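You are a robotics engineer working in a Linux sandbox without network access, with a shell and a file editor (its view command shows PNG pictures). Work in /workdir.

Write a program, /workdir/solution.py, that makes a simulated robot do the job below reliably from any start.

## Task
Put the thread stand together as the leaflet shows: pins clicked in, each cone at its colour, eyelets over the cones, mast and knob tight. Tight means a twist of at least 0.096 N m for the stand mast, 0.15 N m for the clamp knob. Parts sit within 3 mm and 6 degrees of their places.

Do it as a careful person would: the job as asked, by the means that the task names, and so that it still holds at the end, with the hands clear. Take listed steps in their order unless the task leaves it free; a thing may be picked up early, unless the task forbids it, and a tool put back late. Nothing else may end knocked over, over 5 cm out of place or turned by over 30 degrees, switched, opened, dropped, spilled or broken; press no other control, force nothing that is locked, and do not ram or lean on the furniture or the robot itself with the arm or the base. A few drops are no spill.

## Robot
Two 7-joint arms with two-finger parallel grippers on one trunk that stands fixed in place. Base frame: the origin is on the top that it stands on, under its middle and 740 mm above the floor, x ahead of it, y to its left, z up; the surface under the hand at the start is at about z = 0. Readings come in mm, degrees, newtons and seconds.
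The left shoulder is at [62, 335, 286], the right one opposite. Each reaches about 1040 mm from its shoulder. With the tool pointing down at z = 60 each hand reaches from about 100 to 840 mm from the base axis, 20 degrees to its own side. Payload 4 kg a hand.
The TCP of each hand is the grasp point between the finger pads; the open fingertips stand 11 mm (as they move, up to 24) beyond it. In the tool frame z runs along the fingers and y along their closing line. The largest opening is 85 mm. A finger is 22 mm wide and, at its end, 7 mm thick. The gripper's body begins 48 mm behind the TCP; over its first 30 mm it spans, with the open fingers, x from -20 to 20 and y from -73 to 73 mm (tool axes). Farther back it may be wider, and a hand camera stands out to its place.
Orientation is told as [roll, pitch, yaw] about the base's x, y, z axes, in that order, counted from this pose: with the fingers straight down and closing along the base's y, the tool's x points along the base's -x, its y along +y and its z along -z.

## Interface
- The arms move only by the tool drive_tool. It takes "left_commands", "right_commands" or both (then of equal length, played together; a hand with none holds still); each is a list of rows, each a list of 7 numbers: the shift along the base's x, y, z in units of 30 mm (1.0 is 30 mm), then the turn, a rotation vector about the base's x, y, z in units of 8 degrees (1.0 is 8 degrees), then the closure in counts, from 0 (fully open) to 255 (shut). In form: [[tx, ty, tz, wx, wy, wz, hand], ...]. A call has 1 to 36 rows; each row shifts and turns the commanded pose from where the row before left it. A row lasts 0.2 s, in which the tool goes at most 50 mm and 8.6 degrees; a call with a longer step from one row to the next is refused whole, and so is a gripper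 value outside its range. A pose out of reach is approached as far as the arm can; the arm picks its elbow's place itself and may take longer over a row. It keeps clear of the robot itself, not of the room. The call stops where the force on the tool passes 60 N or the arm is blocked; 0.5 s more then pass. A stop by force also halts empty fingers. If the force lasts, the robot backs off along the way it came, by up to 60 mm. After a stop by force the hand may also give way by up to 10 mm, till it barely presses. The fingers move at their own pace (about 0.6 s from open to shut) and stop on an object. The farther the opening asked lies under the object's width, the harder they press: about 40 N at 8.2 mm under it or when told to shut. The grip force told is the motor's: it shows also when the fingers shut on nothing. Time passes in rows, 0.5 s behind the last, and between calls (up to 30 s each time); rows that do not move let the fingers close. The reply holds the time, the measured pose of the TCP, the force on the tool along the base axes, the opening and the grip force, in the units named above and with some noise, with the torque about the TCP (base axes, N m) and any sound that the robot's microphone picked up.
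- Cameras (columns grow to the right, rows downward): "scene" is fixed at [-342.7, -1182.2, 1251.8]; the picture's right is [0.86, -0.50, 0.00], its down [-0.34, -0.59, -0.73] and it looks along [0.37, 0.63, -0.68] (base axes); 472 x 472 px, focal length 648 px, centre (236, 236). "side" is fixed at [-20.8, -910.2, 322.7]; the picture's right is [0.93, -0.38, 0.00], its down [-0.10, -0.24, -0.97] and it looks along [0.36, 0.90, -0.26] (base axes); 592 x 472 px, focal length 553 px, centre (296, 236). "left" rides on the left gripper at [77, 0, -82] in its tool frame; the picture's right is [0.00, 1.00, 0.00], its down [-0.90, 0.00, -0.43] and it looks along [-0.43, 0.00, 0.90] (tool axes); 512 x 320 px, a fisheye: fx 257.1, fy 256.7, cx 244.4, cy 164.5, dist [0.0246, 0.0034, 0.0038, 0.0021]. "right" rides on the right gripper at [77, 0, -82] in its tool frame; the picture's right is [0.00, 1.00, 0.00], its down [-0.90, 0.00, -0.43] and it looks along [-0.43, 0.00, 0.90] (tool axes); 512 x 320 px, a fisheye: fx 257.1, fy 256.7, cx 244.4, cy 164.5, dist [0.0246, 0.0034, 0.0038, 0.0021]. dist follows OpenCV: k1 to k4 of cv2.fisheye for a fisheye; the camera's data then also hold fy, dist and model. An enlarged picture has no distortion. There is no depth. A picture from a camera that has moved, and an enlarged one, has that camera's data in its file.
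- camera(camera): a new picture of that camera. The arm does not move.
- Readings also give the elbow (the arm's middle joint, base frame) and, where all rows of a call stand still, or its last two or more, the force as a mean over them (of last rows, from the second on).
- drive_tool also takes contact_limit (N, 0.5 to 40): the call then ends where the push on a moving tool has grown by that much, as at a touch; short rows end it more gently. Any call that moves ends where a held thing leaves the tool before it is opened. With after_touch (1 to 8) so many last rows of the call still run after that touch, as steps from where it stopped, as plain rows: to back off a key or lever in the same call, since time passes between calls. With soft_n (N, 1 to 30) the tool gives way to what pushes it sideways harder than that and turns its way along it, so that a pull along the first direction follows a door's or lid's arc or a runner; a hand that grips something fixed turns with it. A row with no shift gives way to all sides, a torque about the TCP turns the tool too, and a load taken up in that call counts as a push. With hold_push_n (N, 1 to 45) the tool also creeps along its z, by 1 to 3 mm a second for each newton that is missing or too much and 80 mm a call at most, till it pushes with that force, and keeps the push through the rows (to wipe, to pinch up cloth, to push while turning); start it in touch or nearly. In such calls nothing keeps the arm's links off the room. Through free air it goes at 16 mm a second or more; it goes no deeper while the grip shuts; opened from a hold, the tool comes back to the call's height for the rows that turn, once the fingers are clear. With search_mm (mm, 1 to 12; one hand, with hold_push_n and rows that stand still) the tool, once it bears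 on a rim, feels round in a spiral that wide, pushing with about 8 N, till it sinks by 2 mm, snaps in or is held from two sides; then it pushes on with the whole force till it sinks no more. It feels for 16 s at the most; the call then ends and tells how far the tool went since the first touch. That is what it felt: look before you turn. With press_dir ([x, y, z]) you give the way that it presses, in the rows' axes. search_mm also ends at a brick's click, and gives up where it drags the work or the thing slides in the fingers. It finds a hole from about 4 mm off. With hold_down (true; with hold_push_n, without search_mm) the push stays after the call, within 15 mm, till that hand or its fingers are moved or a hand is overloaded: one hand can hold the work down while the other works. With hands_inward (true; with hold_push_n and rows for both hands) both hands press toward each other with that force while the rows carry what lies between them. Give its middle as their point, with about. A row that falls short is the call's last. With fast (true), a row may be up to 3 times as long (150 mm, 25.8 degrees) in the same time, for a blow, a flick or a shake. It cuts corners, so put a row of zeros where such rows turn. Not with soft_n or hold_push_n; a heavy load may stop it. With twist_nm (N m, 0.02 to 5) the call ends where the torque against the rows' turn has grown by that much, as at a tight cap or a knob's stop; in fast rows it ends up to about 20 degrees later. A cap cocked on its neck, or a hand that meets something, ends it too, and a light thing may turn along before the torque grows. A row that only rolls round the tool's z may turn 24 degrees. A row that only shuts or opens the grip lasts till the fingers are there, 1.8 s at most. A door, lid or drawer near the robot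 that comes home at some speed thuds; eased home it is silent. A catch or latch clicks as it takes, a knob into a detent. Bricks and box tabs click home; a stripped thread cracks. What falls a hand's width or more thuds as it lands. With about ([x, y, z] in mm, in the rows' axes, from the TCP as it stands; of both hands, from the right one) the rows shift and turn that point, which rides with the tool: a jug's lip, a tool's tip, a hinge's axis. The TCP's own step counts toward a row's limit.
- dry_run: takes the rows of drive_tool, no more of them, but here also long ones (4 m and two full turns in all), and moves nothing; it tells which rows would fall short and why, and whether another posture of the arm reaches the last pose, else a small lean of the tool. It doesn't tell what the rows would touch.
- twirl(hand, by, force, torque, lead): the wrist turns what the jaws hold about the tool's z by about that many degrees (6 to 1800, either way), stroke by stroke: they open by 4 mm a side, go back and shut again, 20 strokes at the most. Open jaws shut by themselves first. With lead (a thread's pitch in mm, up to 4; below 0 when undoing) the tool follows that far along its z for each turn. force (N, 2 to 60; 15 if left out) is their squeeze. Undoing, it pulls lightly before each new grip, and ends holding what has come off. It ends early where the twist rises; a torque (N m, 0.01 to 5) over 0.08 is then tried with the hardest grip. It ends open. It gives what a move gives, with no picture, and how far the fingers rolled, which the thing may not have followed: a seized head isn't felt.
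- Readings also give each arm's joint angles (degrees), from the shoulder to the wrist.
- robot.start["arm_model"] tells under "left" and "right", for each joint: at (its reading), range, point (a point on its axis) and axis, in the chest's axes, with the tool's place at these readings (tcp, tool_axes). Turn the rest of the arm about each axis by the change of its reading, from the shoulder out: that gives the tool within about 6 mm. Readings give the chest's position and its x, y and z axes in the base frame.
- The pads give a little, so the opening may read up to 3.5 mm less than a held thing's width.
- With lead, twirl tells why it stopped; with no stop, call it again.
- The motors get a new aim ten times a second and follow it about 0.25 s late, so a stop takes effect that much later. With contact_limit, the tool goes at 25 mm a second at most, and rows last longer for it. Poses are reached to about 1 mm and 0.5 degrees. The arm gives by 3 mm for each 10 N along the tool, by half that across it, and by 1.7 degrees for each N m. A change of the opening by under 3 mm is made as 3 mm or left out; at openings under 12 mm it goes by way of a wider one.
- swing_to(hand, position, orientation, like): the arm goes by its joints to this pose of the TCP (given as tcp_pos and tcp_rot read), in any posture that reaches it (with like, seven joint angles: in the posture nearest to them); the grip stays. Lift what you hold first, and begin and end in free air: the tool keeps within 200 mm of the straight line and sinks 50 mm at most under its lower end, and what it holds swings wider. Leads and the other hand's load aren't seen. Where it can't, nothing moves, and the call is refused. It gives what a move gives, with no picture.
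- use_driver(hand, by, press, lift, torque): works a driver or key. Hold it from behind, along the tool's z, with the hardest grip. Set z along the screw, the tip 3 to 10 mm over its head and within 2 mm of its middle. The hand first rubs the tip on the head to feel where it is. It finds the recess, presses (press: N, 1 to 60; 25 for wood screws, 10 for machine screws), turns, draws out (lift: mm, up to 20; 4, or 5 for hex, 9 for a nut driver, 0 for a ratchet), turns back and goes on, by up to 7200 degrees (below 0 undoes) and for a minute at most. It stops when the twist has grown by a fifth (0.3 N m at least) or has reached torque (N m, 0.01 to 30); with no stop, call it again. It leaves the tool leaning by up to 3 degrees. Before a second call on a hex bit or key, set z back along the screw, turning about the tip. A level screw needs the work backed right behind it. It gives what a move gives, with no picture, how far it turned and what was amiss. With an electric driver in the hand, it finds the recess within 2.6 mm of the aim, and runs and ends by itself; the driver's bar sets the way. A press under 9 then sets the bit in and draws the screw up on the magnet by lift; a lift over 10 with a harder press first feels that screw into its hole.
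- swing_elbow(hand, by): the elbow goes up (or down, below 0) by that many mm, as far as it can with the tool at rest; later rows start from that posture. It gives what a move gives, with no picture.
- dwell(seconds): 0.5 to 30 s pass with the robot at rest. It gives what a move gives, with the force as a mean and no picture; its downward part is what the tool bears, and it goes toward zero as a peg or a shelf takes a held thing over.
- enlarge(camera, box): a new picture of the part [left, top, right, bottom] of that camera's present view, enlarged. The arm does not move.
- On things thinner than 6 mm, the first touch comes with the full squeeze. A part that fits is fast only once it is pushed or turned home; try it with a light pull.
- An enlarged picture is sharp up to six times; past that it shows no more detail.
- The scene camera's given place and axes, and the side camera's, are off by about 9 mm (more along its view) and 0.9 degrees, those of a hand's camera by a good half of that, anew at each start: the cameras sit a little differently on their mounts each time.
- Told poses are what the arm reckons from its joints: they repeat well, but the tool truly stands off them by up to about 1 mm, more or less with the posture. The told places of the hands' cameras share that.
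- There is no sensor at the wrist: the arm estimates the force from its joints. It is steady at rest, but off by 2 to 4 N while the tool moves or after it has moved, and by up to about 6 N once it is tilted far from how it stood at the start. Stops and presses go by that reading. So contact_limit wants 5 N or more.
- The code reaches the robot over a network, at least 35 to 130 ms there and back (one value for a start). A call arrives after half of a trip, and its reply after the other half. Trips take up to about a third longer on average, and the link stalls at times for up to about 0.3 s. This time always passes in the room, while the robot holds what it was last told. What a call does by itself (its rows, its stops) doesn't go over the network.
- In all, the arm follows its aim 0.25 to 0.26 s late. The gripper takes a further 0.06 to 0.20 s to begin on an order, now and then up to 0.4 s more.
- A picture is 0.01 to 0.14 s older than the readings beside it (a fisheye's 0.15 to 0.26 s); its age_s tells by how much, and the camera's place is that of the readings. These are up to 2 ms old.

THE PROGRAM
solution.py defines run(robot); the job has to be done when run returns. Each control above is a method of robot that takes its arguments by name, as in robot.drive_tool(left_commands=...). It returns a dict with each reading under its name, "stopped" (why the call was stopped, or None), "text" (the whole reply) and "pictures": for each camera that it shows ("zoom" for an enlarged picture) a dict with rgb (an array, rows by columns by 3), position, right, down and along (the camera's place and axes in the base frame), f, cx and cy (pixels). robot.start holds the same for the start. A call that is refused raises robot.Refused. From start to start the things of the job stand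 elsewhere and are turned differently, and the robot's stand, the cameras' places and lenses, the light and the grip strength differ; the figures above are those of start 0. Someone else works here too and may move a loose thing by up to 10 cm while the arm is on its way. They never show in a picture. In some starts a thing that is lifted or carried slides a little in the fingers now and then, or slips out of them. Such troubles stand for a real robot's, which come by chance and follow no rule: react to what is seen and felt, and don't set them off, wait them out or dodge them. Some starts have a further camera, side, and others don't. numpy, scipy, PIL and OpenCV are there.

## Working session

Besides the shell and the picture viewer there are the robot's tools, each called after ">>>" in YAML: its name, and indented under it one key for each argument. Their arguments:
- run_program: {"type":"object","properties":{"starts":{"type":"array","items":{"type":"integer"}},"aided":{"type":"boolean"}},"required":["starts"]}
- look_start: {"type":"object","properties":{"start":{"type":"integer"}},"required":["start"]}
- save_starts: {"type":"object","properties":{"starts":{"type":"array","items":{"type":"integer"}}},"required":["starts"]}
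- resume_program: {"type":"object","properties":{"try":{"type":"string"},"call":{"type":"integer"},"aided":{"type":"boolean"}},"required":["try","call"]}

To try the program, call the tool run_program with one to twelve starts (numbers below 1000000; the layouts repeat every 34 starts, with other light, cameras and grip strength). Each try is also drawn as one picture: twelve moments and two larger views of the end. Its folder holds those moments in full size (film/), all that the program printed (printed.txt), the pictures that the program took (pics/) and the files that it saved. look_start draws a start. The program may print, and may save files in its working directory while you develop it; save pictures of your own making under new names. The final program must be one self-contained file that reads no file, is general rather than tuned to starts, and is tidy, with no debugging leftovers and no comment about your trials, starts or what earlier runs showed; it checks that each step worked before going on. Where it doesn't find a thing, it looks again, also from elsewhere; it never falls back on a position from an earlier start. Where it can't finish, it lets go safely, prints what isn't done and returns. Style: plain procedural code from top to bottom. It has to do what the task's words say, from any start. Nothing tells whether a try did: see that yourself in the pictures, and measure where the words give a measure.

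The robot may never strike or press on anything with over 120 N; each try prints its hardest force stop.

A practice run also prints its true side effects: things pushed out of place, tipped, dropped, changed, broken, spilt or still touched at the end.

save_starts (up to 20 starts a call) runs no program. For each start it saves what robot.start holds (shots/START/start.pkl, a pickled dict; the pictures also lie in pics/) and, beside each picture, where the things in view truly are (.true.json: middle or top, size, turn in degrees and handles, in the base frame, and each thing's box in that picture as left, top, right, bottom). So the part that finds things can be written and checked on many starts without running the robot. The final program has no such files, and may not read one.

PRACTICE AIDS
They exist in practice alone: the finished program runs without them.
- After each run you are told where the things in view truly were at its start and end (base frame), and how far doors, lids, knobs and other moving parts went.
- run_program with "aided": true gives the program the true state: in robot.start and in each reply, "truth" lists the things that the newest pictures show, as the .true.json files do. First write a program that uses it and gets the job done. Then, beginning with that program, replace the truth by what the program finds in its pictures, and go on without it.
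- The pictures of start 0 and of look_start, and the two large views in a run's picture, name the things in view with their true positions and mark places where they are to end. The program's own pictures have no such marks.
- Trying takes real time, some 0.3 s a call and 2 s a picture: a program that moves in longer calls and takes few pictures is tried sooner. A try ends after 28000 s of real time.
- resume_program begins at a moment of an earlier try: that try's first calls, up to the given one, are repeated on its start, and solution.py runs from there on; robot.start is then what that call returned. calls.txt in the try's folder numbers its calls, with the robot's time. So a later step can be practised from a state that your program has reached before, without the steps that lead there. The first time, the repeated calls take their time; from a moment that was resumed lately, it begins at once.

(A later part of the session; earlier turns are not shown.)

View /workdir/tmp/m.png

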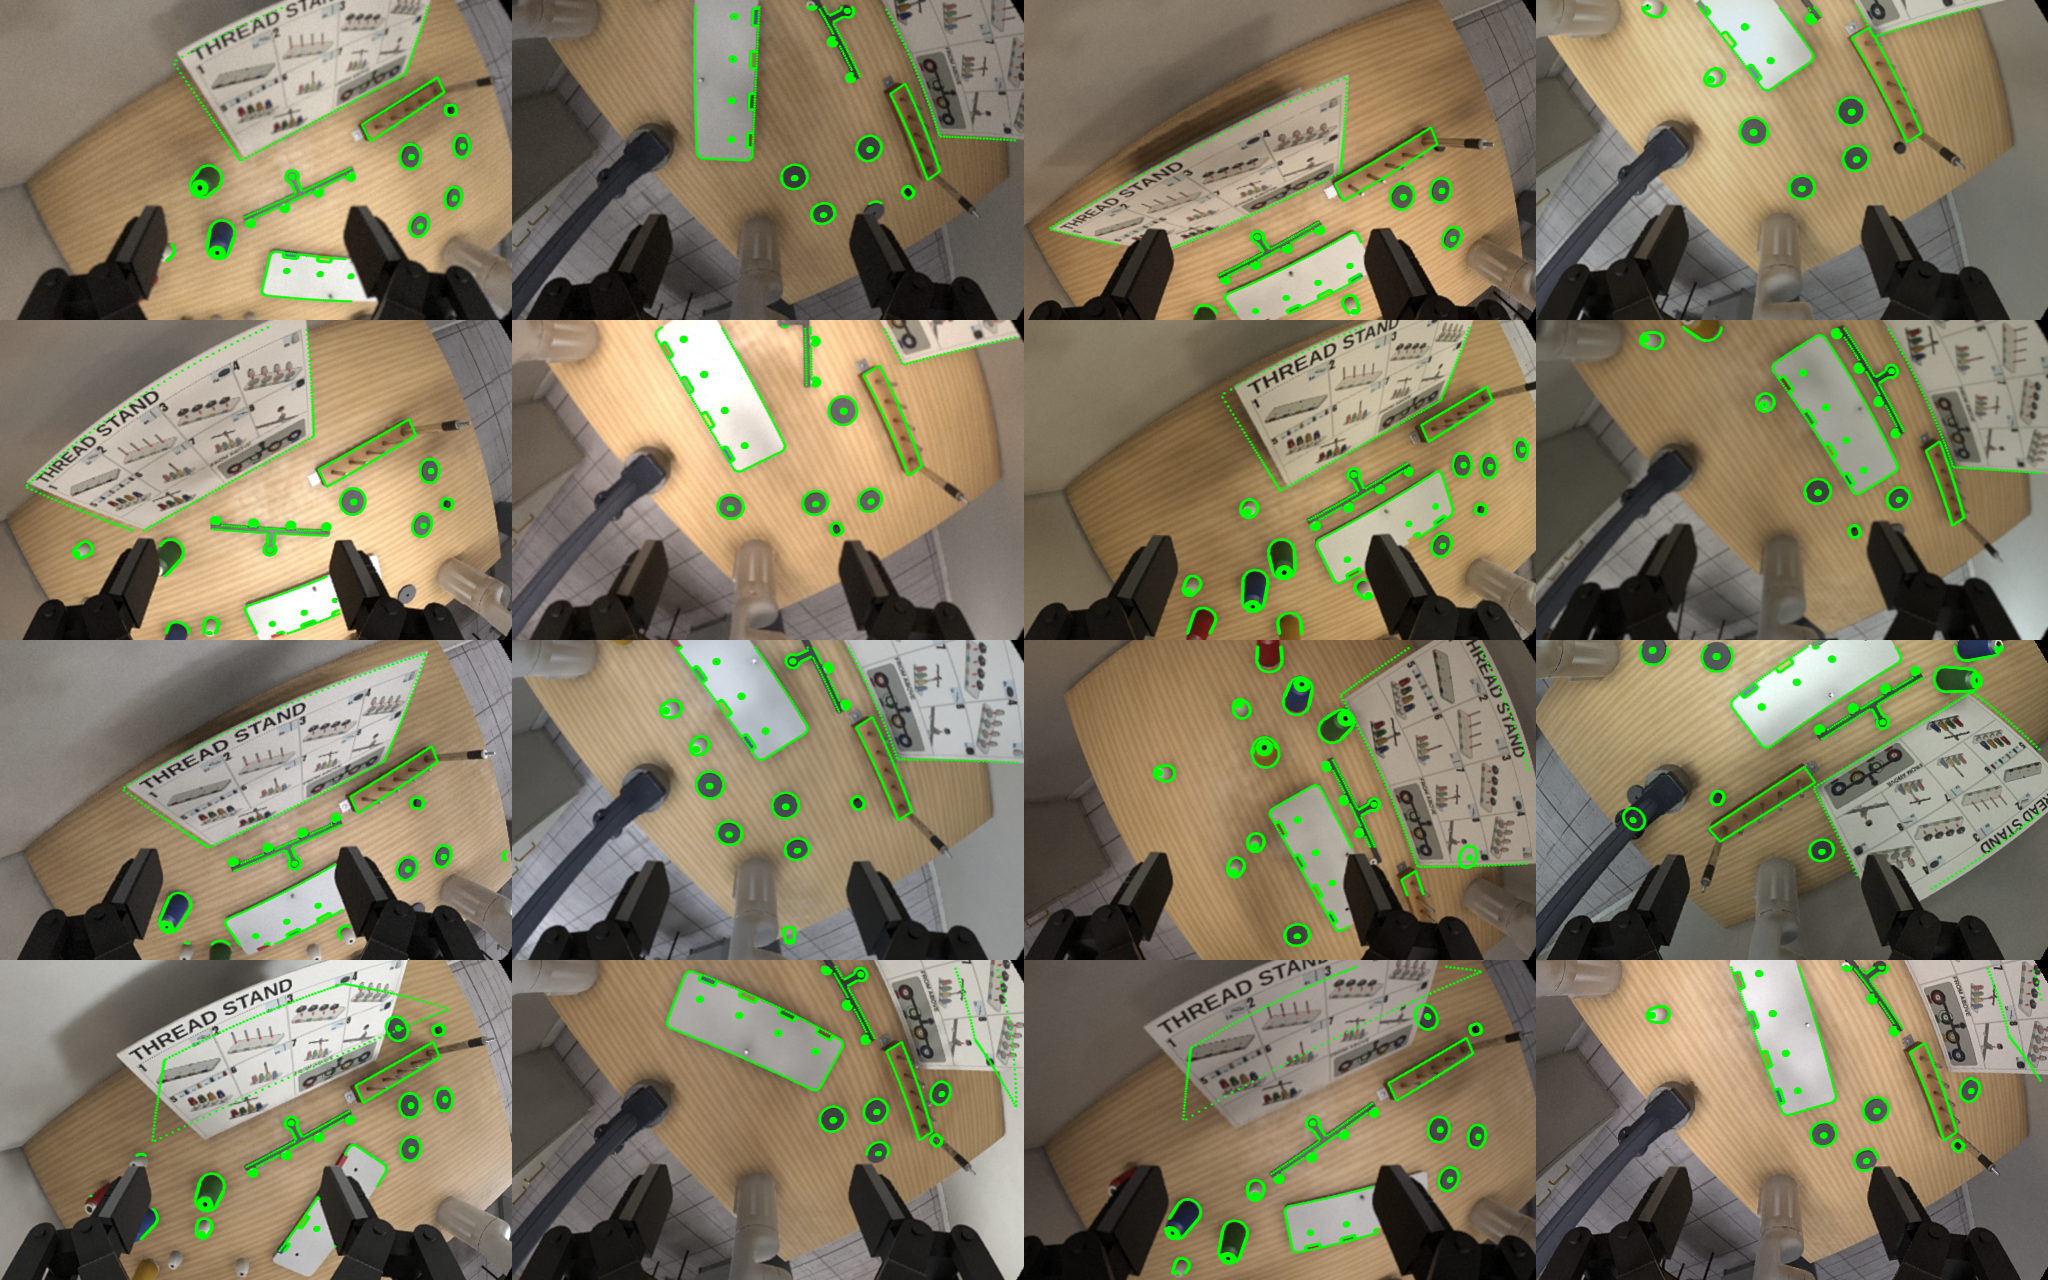

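```bash
cd /workdir && ls -la src dev runs | head -100 && wc -l src/*
```

```text
dev:
total 136
drwxr-xr-x 2 agent agent 4096 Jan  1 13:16 .
drwxr-xr-x 9 agent agent 4096 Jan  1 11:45 ..
-rw-r--r-- 1 agent agent 1678 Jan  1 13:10 c1.py
-rw-r--r-- 1 agent agent 2564 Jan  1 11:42 cal1.py
-rw-r--r-- 1 agent agent 1307 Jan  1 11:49 cal2.py
-rw-r--r-- 1 agent agent 1396 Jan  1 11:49 d0.py
-rw-r--r-- 1 agent agent 1073 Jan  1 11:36 e1.py
-rw-r--r-- 1 agent agent  496 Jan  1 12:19 e10.py
-rw-r--r-- 1 agent agent 2368 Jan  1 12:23 e11.py
-rw-r--r-- 1 agent agent  767 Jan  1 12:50 e12.py
-rw-r--r-- 1 agent agent 1304 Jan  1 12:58 e13.py
-rw-r--r-- 1 agent agent 1064 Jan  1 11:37 e2.py
-rw-r--r-- 1 agent agent 1376 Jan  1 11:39 e3.py
-rw-r--r-- 1 agent agent 2543 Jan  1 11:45 e4.py
-rw-r--r-- 1 agent agent 1651 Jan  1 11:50 e5.py
-rw-r--r-- 1 agent agent 1850 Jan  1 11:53 e6.py
-rw-r--r-- 1 agent agent 4167 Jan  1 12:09 e7.py
-rw-r--r-- 1 agent agent 3019 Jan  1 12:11 e8.py
-rw-r--r-- 1 agent agent  403 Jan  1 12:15 e9.py
-rw-r--r-- 1 agent agent 2163 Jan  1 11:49 g0.py
-rw-r--r-- 1 agent agent 1669 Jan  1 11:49 g1.py
-rw-r--r-- 1 agent agent 2020 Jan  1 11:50 g2.py
-rw-r--r-- 1 agent agent 1498 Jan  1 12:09 harness0.py
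-rw-r--r-- 1 agent agent 2540 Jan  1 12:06 harness1.py
-rw-r--r-- 1 agent agent  610 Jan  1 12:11 harness2.py
-rw-r--r-- 1 agent agent 3205 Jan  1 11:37 lib0.py
-rw-r--r-- 1 agent agent 2195 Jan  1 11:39 lib1.py
-rw-r--r-- 1 agent agent  699 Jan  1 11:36 mont.py
-rw-r--r-- 1 agent agent 1439 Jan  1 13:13 off.py
-rw-r--r-- 1 agent agent  784 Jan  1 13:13 t1.py
-rw-r--r-- 1 agent agent 1303 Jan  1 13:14 t2.py
-rw-r--r-- 1 agent agent 3469 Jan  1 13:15 t3.py
-rw-r--r-- 1 agent agent 1724 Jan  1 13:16 t4.py

runs:
total 104
drwxr-xr-x 26 agent agent 4096 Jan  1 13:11 .
drwxr-xr-x  9 agent agent 4096 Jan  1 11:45 ..
drwxr-xr-x  4 agent agent 4096 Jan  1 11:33 003_start0
drwxr-xr-x  4 agent agent 4096 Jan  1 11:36 004_start2
drwxr-xr-x  4 agent agent 4096 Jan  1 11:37 005_start0
drwxr-xr-x  4 agent agent 4096 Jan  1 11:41 006_start2
drwxr-xr-x  4 agent agent 4096 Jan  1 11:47 007_start2
drwxr-xr-x  4 agent agent 4096 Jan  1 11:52 008_start2
drwxr-xr-x  4 agent agent 4096 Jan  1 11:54 009_start2
drwxr-xr-x  4 agent agent 4096 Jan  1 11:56 010_start2
drwxr-xr-x  4 agent agent 4096 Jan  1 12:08 011_start2
drwxr-xr-x  4 agent agent 4096 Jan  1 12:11 012_start2
drwxr-xr-x  4 agent agent 4096 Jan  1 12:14 013_start2
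drwxr-xr-x  4 agent agent 4096 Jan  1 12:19 014_start2
drwxr-xr-x  4 agent agent 4096 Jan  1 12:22 015_start2
drwxr-xr-x  4 agent agent 4096 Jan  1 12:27 016_start2
drwxr-xr-x  4 agent agent 4096 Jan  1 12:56 017_start2
drwxr-xr-x  4 agent agent 4096 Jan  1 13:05 018_start2
drwxr-xr-x  4 agent agent 4096 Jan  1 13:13 019_start0
drwxr-xr-x  4 agent agent 4096 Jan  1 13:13 019_start15
drwxr-xr-x  4 agent agent 4096 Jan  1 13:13 019_start29
drwxr-xr-x  4 agent agent 4096 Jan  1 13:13 019_start30
drwxr-xr-x  4 agent agent 4096 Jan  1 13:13 019_start35
drwxr-xr-x  4 agent agent 4096 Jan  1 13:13 019_start5
drwxr-xr-x  4 agent agent 4096 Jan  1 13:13 019_start52
drwxr-xr-x  4 agent agent 4096 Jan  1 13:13 019_start9

src:
total 52
drwxr-xr-x 2 agent agent  4096 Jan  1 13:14 .
drwxr-xr-x 9 agent agent  4096 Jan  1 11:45 ..
-rw-r--r-- 1 agent agent   223 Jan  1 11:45 00_head.py
-rw-r--r-- 1 agent agent  3478 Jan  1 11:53 10_motion.py
-rw-r--r-- 1 agent agent  2209 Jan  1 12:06 20_camera.py
-rw-r--r-- 1 agent agent 10009 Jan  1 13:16 30_fit.py
-rw-r--r-- 1 agent agent  5870 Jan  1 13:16 35_shapes.py
-rw-r--r-- 1 agent agent  1699 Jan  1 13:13 40_calibrate.py
-rw-r--r-- 1 agent agent  5487 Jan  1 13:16 45_table.py
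   12 src/00_head.py
   89 src/10_motion.py
   43 src/20_camera.py
  184 src/30_fit.py
  101 src/35_shapes.py
   31 src/40_calibrate.py
   99 src/45_table.py
  559 total
```

```bash
cd /workdir && cat src/00_head* src/10_motion* src/20_camera* src/30_fit*
```

```text
import math

import cv2
import numpy as np
from scipy.optimize import least_squares
from scipy.spatial.transform import Rotation

HANDS = ("left", "right")
DOWN = np.diag([-1.0, 1.0, -1.0])
UP = np.array([0.0, 0.0, 1.0])


def unit(v):
    return v / np.linalg.norm(v, axis=-1, keepdims=True)


def wrap(angle):
    return (angle + 180.0) % 360.0 - 180.0


def heading(v):
    return math.degrees(math.atan2(v[1], v[0]))


def turn(vector):
    """Rotation matrix of a rotation vector given in degrees."""
    return cv2.Rodrigues(np.radians(np.asarray(vector, float)))[0]


def tool_axes(yaw, pitch=0.0, roll=0.0):
    return turn([0, 0, yaw]) @ turn([0, pitch, 0]) @ turn([roll, 0, 0]) @ DOWN


def tool_angles(axes):
    return Rotation.from_matrix(axes @ DOWN).as_euler("xyz", degrees=True)[::-1]


def call(job, control, **arguments):
    reply = getattr(job["robot"], control)(**arguments)
    if "left_tcp_pos" in reply:
        job["now"] = reply
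    return reply


def tool_pose(job, hand):
    roll, pitch, yaw = job["now"][hand + "_tcp_rot"]
    return np.array(job["now"][hand + "_tcp_pos"], float), tool_axes(yaw, pitch, roll)


def aimed_pose(job, hand):
    """Where the next rows start from: the last pose asked for, unless the tool has left it."""
    place, axes = tool_pose(job, hand)
    aim = job["aim"][hand]
    if aim is None or np.linalg.norm(aim[0] - place) > 1.5 or np.linalg.norm(aim[1] - axes) > 0.02:
        return place, axes
    return aim


def drive(job, hand, poses, still=0, step=40.0, **options):
    """Lead the tool through the poses in straight pieces, then stand for some rows."""
    place, axes = aimed_pose(job, hand)
    rows = []
    for next_place, next_axes in poses:
        shift = next_place - place
        twist = Rotation.from_matrix(next_axes @ axes.T).as_rotvec(degrees=True)
        count = max(1, math.ceil(max(np.linalg.norm(shift) / step, np.linalg.norm(twist) / 8.0)))
        rows += [[*(shift / 30.0 / count).tolist(), *(twist / 8.0 / count).tolist(), job["closure"][hand]]] * count
        place, axes = next_place, next_axes
    rows += [[0.0] * 6 + [job["closure"][hand]]] * still
    for first in range(0, len(rows), 36):
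        reply = call(job, "drive_tool", **{hand + "_commands": rows[first:first + 36]}, **options)
        if reply["stopped"]:
            break
    job["aim"][hand] = None if reply["stopped"] or "hold_push_n" in options else (place, axes)
    return reply


def set_opening(job, hand, width):
    job["closure"][hand] = float(np.interp(width, [0.0, 25.2, 85.2], [255.0, 180.0, 0.0]))
    return drive(job, hand, [], still=3)


def polar(job, hand, place, axes):
    """A tool pose as seen from the arm's column: bearing, radius, height, wrist twist, pitch, roll."""
    away = place - job["shoulder"][hand]
    yaw, pitch, roll = tool_angles(axes)
    return np.array([heading(away), math.hypot(*away[:2]), place[2], wrap(yaw - heading(away) - 180.0), pitch, roll])


def from_polar(job, hand, bearing, radius, height, twist, pitch, roll):
    x, y = job["shoulder"][hand][:2] + radius * turn([0, 0, bearing])[:2, 0]
    return np.array([x, y, height]), tool_axes(bearing + 180.0 + twist, pitch, roll)


def arc(job, hand, start, end):
    """Poses round the arm's column from one pose to another, never through the wrist's end stop."""
    a, b = polar(job, hand, *start), polar(job, hand, *end)
    span = np.abs(b - a)
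    count = math.ceil(max(np.linalg.norm([span[0] * max(a[1], b[1]) / 57.3, span[1], span[2]]) / 38.0,
                          (abs(b[0] + b[3] - a[0] - a[3]) + span[4] + span[5]) / 7.8, 1.0))
    return [from_polar(job, hand, *(a + (b - a) * k / count)) for k in range(1, count + 1)]


def camera_of(picture, mount):
    """The picture's camera, corrected by how it truly sits on its mount."""
    axes = np.stack([picture["right"], picture["down"], picture["along"]], axis=1)
    return {"place": picture["position"] + axes @ mount[:3], "axes": axes @ turn(mount[3:]),
            "focus": np.array([picture["f"], picture.get("fy", picture["f"])]),
            "centre": np.array([picture["cx"], picture["cy"]]) - 0.5, "dist": picture.get("dist")}


def project(camera, points):
    seen = (points - camera["place"]) @ camera["axes"]
    if camera["dist"] is None:
        scale = 1.0 / np.maximum(seen[..., 2], 1e-6)
    else:
        aside = np.maximum(np.hypot(seen[..., 0], seen[..., 1]), 1e-9)
        angle = np.minimum(np.arctan2(aside, seen[..., 2]), 1.6)
        scale = angle * np.polyval([*camera["dist"][::-1], 1.0], angle ** 2) / aside
    return seen[..., :2] * scale[..., None] * camera["focus"] + camera["centre"]


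def hand_camera(job, hand, pose=None):
    """The hand's camera with the tool at a pose, or where it is now, without taking a picture."""
    pose = pose or tool_pose(job, hand)
    picture = job["lens"][hand]
    camera = camera_of(picture, job["mount"][hand])
    return dict(camera, place=out_of(pose, into(picture["tool"], camera["place"])),
                axes=pose[1] @ picture["tool"][1].T @ camera["axes"])


def take_picture(job, hand, points=None, margin=0.0):
    """A picture from the hand: its whole view, or enlarged to show the points with a margin in mm."""
    if points is None:
        picture = call(job, "camera", camera=hand)["pictures"][hand]
    else:
        camera = hand_camera(job, hand)
        points = np.atleast_2d(points)
        pixels = project(camera, points)
        reach = margin * camera["focus"][0] / np.linalg.norm(points - camera["place"], axis=1)[:, None]
        low = np.clip((pixels - reach).min(axis=0), [30, 0], [420, 280])
        high = np.clip((pixels + reach).max(axis=0), low + 40, [460, 320])
        picture = call(job, "enlarge", camera=hand, box=[int(v) for v in (*low, *high)])["pictures"]["zoom"]
    return dict(picture, hand=hand, tool=tool_pose(job, hand), opening=job["now"][hand + "_opening"])


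def into(pose, points):
    return (points - pose[0]) @ pose[1]


def out_of(pose, points):
    return points @ pose[1].T + pose[0]


def circle(centre, radius, count=48, start=0.0, span=360.0):
    """Points and tangents of a level circle or arc."""
    angle = np.radians(start + span * (np.arange(count) + 0.5) / count)
    outward = np.stack([np.cos(angle), np.sin(angle), 0 * angle], axis=1)
    return np.hstack([np.asarray(centre, float) + radius * outward, np.cross(UP, outward)])


def line(start, end, spacing):
    start, end = np.array(start, float), np.array(end, float)
    count = max(1, round(np.linalg.norm(end - start) / spacing))
    points = start + (end - start) * (np.arange(count)[:, None] + 0.5) / count
    return np.hstack([points, np.tile(unit(end - start), (count, 1))])


def hidden_by_part(profile, points, eye, margin):
    """Which points (in the part's frame) lie behind a turned part as seen from the eye."""
    radii, heights = np.array(profile, float).T
    levels = np.linspace(heights[0] + 0.2, heights[-1] - 0.2, 50)
    rays = eye - points
    share = (levels - points[:, 2:]) / np.where(np.abs(rays[:, 2:]) < 1e-6, 1e-6, rays[:, 2:])
    aside = np.linalg.norm(points[:, None, :2] + share[..., None] * rays[:, None, :2], axis=2)
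    return ((share > 0) & (share < 1) & (aside < np.interp(levels, heights, radii) + margin)).any(axis=1)


def hidden_by_box(low, high, points, eye):
    rays = np.where(np.abs(eye - points) < 1e-6, 1e-6, eye - points)
    a, b = (np.array(low) - points) / rays, (np.array(high) - points) / rays
    return np.maximum(np.minimum(a, b).max(axis=1), 0.0) < np.minimum(np.maximum(a, b).min(axis=1), 1.0)


def fingertip(opening):
    """How far the fingertips stand beyond the TCP at an opening."""
    return math.sqrt(57.5 ** 2 - (opening / 2.0 - 5.5) ** 2) - 33.0


def gripper_boxes(opening):
    """The fingers, their links, the body, the camera and the wrist as boxes in the tool's frame."""
    half, tip = min(opening, 85.0) / 2.0, fingertip(min(opening, 85.0))
    fingers = [([-11, half, tip - 40], [11, half + 13.5, tip]), ([-19, half + 2, -66], [19, half + 34, tip - 40]),
               ([-19, 20, -92], [19, 66 + half / 4.5, -62])]
    fingers += [([low[0], -high[1], low[2]], [high[0], -low[1], high[2]]) for low, high in fingers]
    return np.array(fingers + [([-20, -42, -100], [20, 42, -48]), ([-54, -16, -118], [-30, 16, -82]),
                               ([-36, -38, -140], [36, 38, -75]), ([40, -14, -116], [101, 14, -80]),
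                               ([0, -46, -163], [81, 46, -139]), ([-44, -44, -355], [44, 44, -139])], float)


def hidden_by_fingers(picture, points, eye):
    points, eye = into(picture["tool"], points), into(picture["tool"], eye)
    return np.any([hidden_by_box(low - [1.5, 0.8, 1.5], high + [1.5, 0.8, 1.5], points, eye)
                   for low, high in gripper_boxes(picture["opening"])[:7]], axis=0)


def turned_outline(shape, eye):
    """Edges that a turned part shows to an eye, both in the part's frame: its silhouette and its rings."""
    profile = np.array([(0.0, shape["profile"][0][1]), *shape["profile"], (0.0, shape["profile"][-1][1])], float)
    steps = np.diff(profile, axis=0)
    normals = unit(np.stack([steps[:, 1], -steps[:, 0]], axis=1))
    limit = (normals[:, 0] * profile[:-1, 0] + normals[:, 1] * (profile[:-1, 1] - eye[2]))
    lean = normals[:, 0] * math.hypot(eye[0], eye[1])
    edges = [circle([0, 0, z], r) for r, z in shape["rings"]]
    for k in range(1, len(steps)):
        if tuple(profile[k]) not in shape["rings"]:
            rim = circle([0, 0, profile[k, 1]], profile[k, 0], 64)
            toward = np.cos(np.arctan2(rim[:, 1], rim[:, 0]) - math.atan2(eye[1], eye[0]))
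            edges.append(rim[(lean[k - 1] * toward > limit[k - 1]) != (lean[k] * toward > limit[k])])
        if abs(limit[k]) < abs(lean[k]):
            for side in (-1, 1):
                outward = turn([0, 0, heading(eye) + side * math.degrees(math.acos(limit[k] / lean[k]))])[:, 0]
                edges.append(line(*[r * outward + z * UP for r, z in profile[k:k + 2]], 2.0))
    edges = np.vstack(edges)
    return edges[~hidden_by_part(shape["profile"], edges[:, :3], eye, -0.25)]


def visible_edges(picture, camera, shape, pose, screens):
    """The shape's edges (in its own frame) that show in the picture; screens are other turned parts."""
    edges = shape["edges"] if "edges" in shape else turned_outline(shape, into(pose, camera["place"]))
    points = out_of(pose, edges[:, :3])
    pixels = project(camera, points)
    keep = (pixels > 6).all(axis=1) & (pixels < np.array(picture["rgb"].shape[1::-1]) - 7).all(axis=1)
    keep &= ~hidden_by_fingers(picture, points, camera["place"])
    for other, where in screens:
        keep &= ~hidden_by_part(other["profile"], into(where, points), into(where, camera["place"]), 1.5)
    return edges[keep]


def edge_pixels(camera, edges, pose):
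    pixels = project(camera, out_of(pose, edges[:, :3]))
    along = unit(project(camera, out_of(pose, edges[:, :3] + 0.1 * edges[:, 3:])) - pixels + 1e-9)
    return pixels, along[:, ::-1] * [1, -1]


def sample(image, pixels):
    flat = pixels.reshape(-1, pixels.shape[-2], 2).astype(np.float32)
    values = [cv2.remap(image, flat[k:k + 30000], None, cv2.INTER_LINEAR, borderMode=cv2.BORDER_REPLICATE)
              for k in range(0, len(flat), 30000)]
    return np.concatenate(values).reshape(pixels.shape[:-1] + image.shape[2:])


def slopes(picture, blur):
    """Slopes of brightness and two colour differences along the picture's axes, relative to the brightness."""
    rgb = cv2.GaussianBlur(picture["rgb"].astype(np.float32), (0, 0), blur)
    mixed = rgb @ np.float32([[0.33, -1.0, -0.5], [0.34, 0.0, 1.0], [0.33, 1.0, -0.5]])
    level = cv2.GaussianBlur(mixed[..., 0], (0, 0), 25.0)[..., None] + 15.0
    return [cv2.Sobel(mixed, cv2.CV_32F, dx, 1 - dx) * (blur / 3.2) / level for dx in (1, 0)]


def contrast(slope, pixels, normals):
    """Size of the step across the normals at the pixels."""
    return np.linalg.norm(sample(slope[0], pixels) * normals[..., :1] + sample(slope[1], pixels) * normals[..., 1:], axis=-1)


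def nearest_edges(slope, pixels, normals, reach):
    """Offset along each normal to the best edge within reach, and that edge's contrast."""
    offsets = np.linspace(-reach, reach, int(4 * reach) + 1)
    across = pixels[:, None] + offsets[:, None] * normals[:, None]
    strength = np.mean([contrast(slope, across + k * normals[:, None, ::-1] * [1, -1], normals[:, None])
                        for k in (-1.5, 0.0, 1.5)], axis=0)
    peak = (strength[:, 1:-1] >= strength[:, :-2]) & (strength[:, 1:-1] >= strength[:, 2:])
    best = 1 + (np.sqrt(strength[:, 1:-1]) * peak * np.exp(-(offsets[1:-1] / reach) ** 2)).argmax(axis=1)
    before, at, after = (strength[np.arange(len(best)), best + k] for k in (-1, 0, 1))
    fine = np.clip(0.5 * (before - after) / np.minimum(before - 2 * at + after, -1e-9), -0.5, 0.5)
    return offsets[best] + fine * (offsets[1] - offsets[0]), at * peak.any(axis=1)


def nudged(pose, change):
    """The pose shifted by change[:3] and turned about its origin by change[3:]."""
    return pose[0] + change[:3], turn(change[3:]) @ pose[1]


def search_pose(job, pictures, shape, pose, freedoms, grids, screens=()):
    """The pose on a grid of changes along the freedoms at which the shape's edges show best."""
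    changes = np.stack(np.meshgrid(*grids), axis=-1).reshape(-1, len(grids)) @ freedoms
    turns = Rotation.from_rotvec(changes[:, 3:], degrees=True).as_matrix()
    score = np.zeros(len(changes))
    for picture in pictures:
        camera = camera_of(picture, job["mount"][picture["hand"]])
        edges = visible_edges(picture, camera, shape, pose, screens)
        edges = edges[::1 + len(edges) // 250]
        if len(edges) < 8:
            continue
        scale = camera["focus"][0] / np.linalg.norm(pose[0] - camera["place"])
        slope = slopes(picture, max(1.0, 0.4 * scale * (grids[0][1] - grids[0][0])))
        points = (edges[:, :3] @ pose[1].T) @ turns.transpose(0, 2, 1) + (pose[0] + changes[:, None, :3])
        strength = contrast(slope, project(camera, points), edge_pixels(camera, edges, pose)[1])
        score += np.tanh(strength / 0.15).sum(axis=1)
    return nudged(pose, changes[score.argmax()])


def refine_pose(job, pictures, shape, pose, freedoms, screens=(), reach=2.0):
    """Fit the shape's edges to the pictures. Gives the pose and the share of the edges that were met."""
    views = [(p, camera_of(p, job["mount"][p["hand"]]), slopes(p, 1.0)) for p in pictures]
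    share = 0.0
    for narrowing in (1.0, 0.7, 0.5, 0.35, 0.25, 0.25):
        rows, misses, weights, met = [], [], [], []
        for picture, camera, slope in views:
            edges = visible_edges(picture, camera, shape, pose, screens)
            if len(edges) < 8:
                continue
            pixels, normals = edge_pixels(camera, edges, pose)
            scale = camera["focus"][0] / np.linalg.norm(pose[0] - camera["place"])
            window = max(2.5, reach * narrowing * scale)
            offset, strength = nearest_edges(slope, pixels, normals, window)
            moved = [project(camera, out_of(nudged(pose, 0.1 * way), edges[:, :3])) - pixels for way in freedoms]
            rows.append(10.0 * (np.array(moved) * normals).sum(axis=2).T)
            misses.append(offset)
            weights.append(np.tanh(strength / 0.1) ** 2 / (1.0 + (offset / (0.4 * window)) ** 2))
            met.append((np.abs(offset) < max(1.2, 0.3 * scale)) & (strength > 0.04))
        if not rows:
            return pose, 0.0
        rows, misses, weights = np.vstack(rows), np.concatenate(misses), np.concatenate(weights)
        weighted = rows.T * weights
        step = np.linalg.solve(weighted @ rows + 0.5 * np.eye(len(freedoms)), weighted @ misses)
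        pose, share = nudged(pose, step @ freedoms), float(np.concatenate(met).mean())
    return pose, share
```

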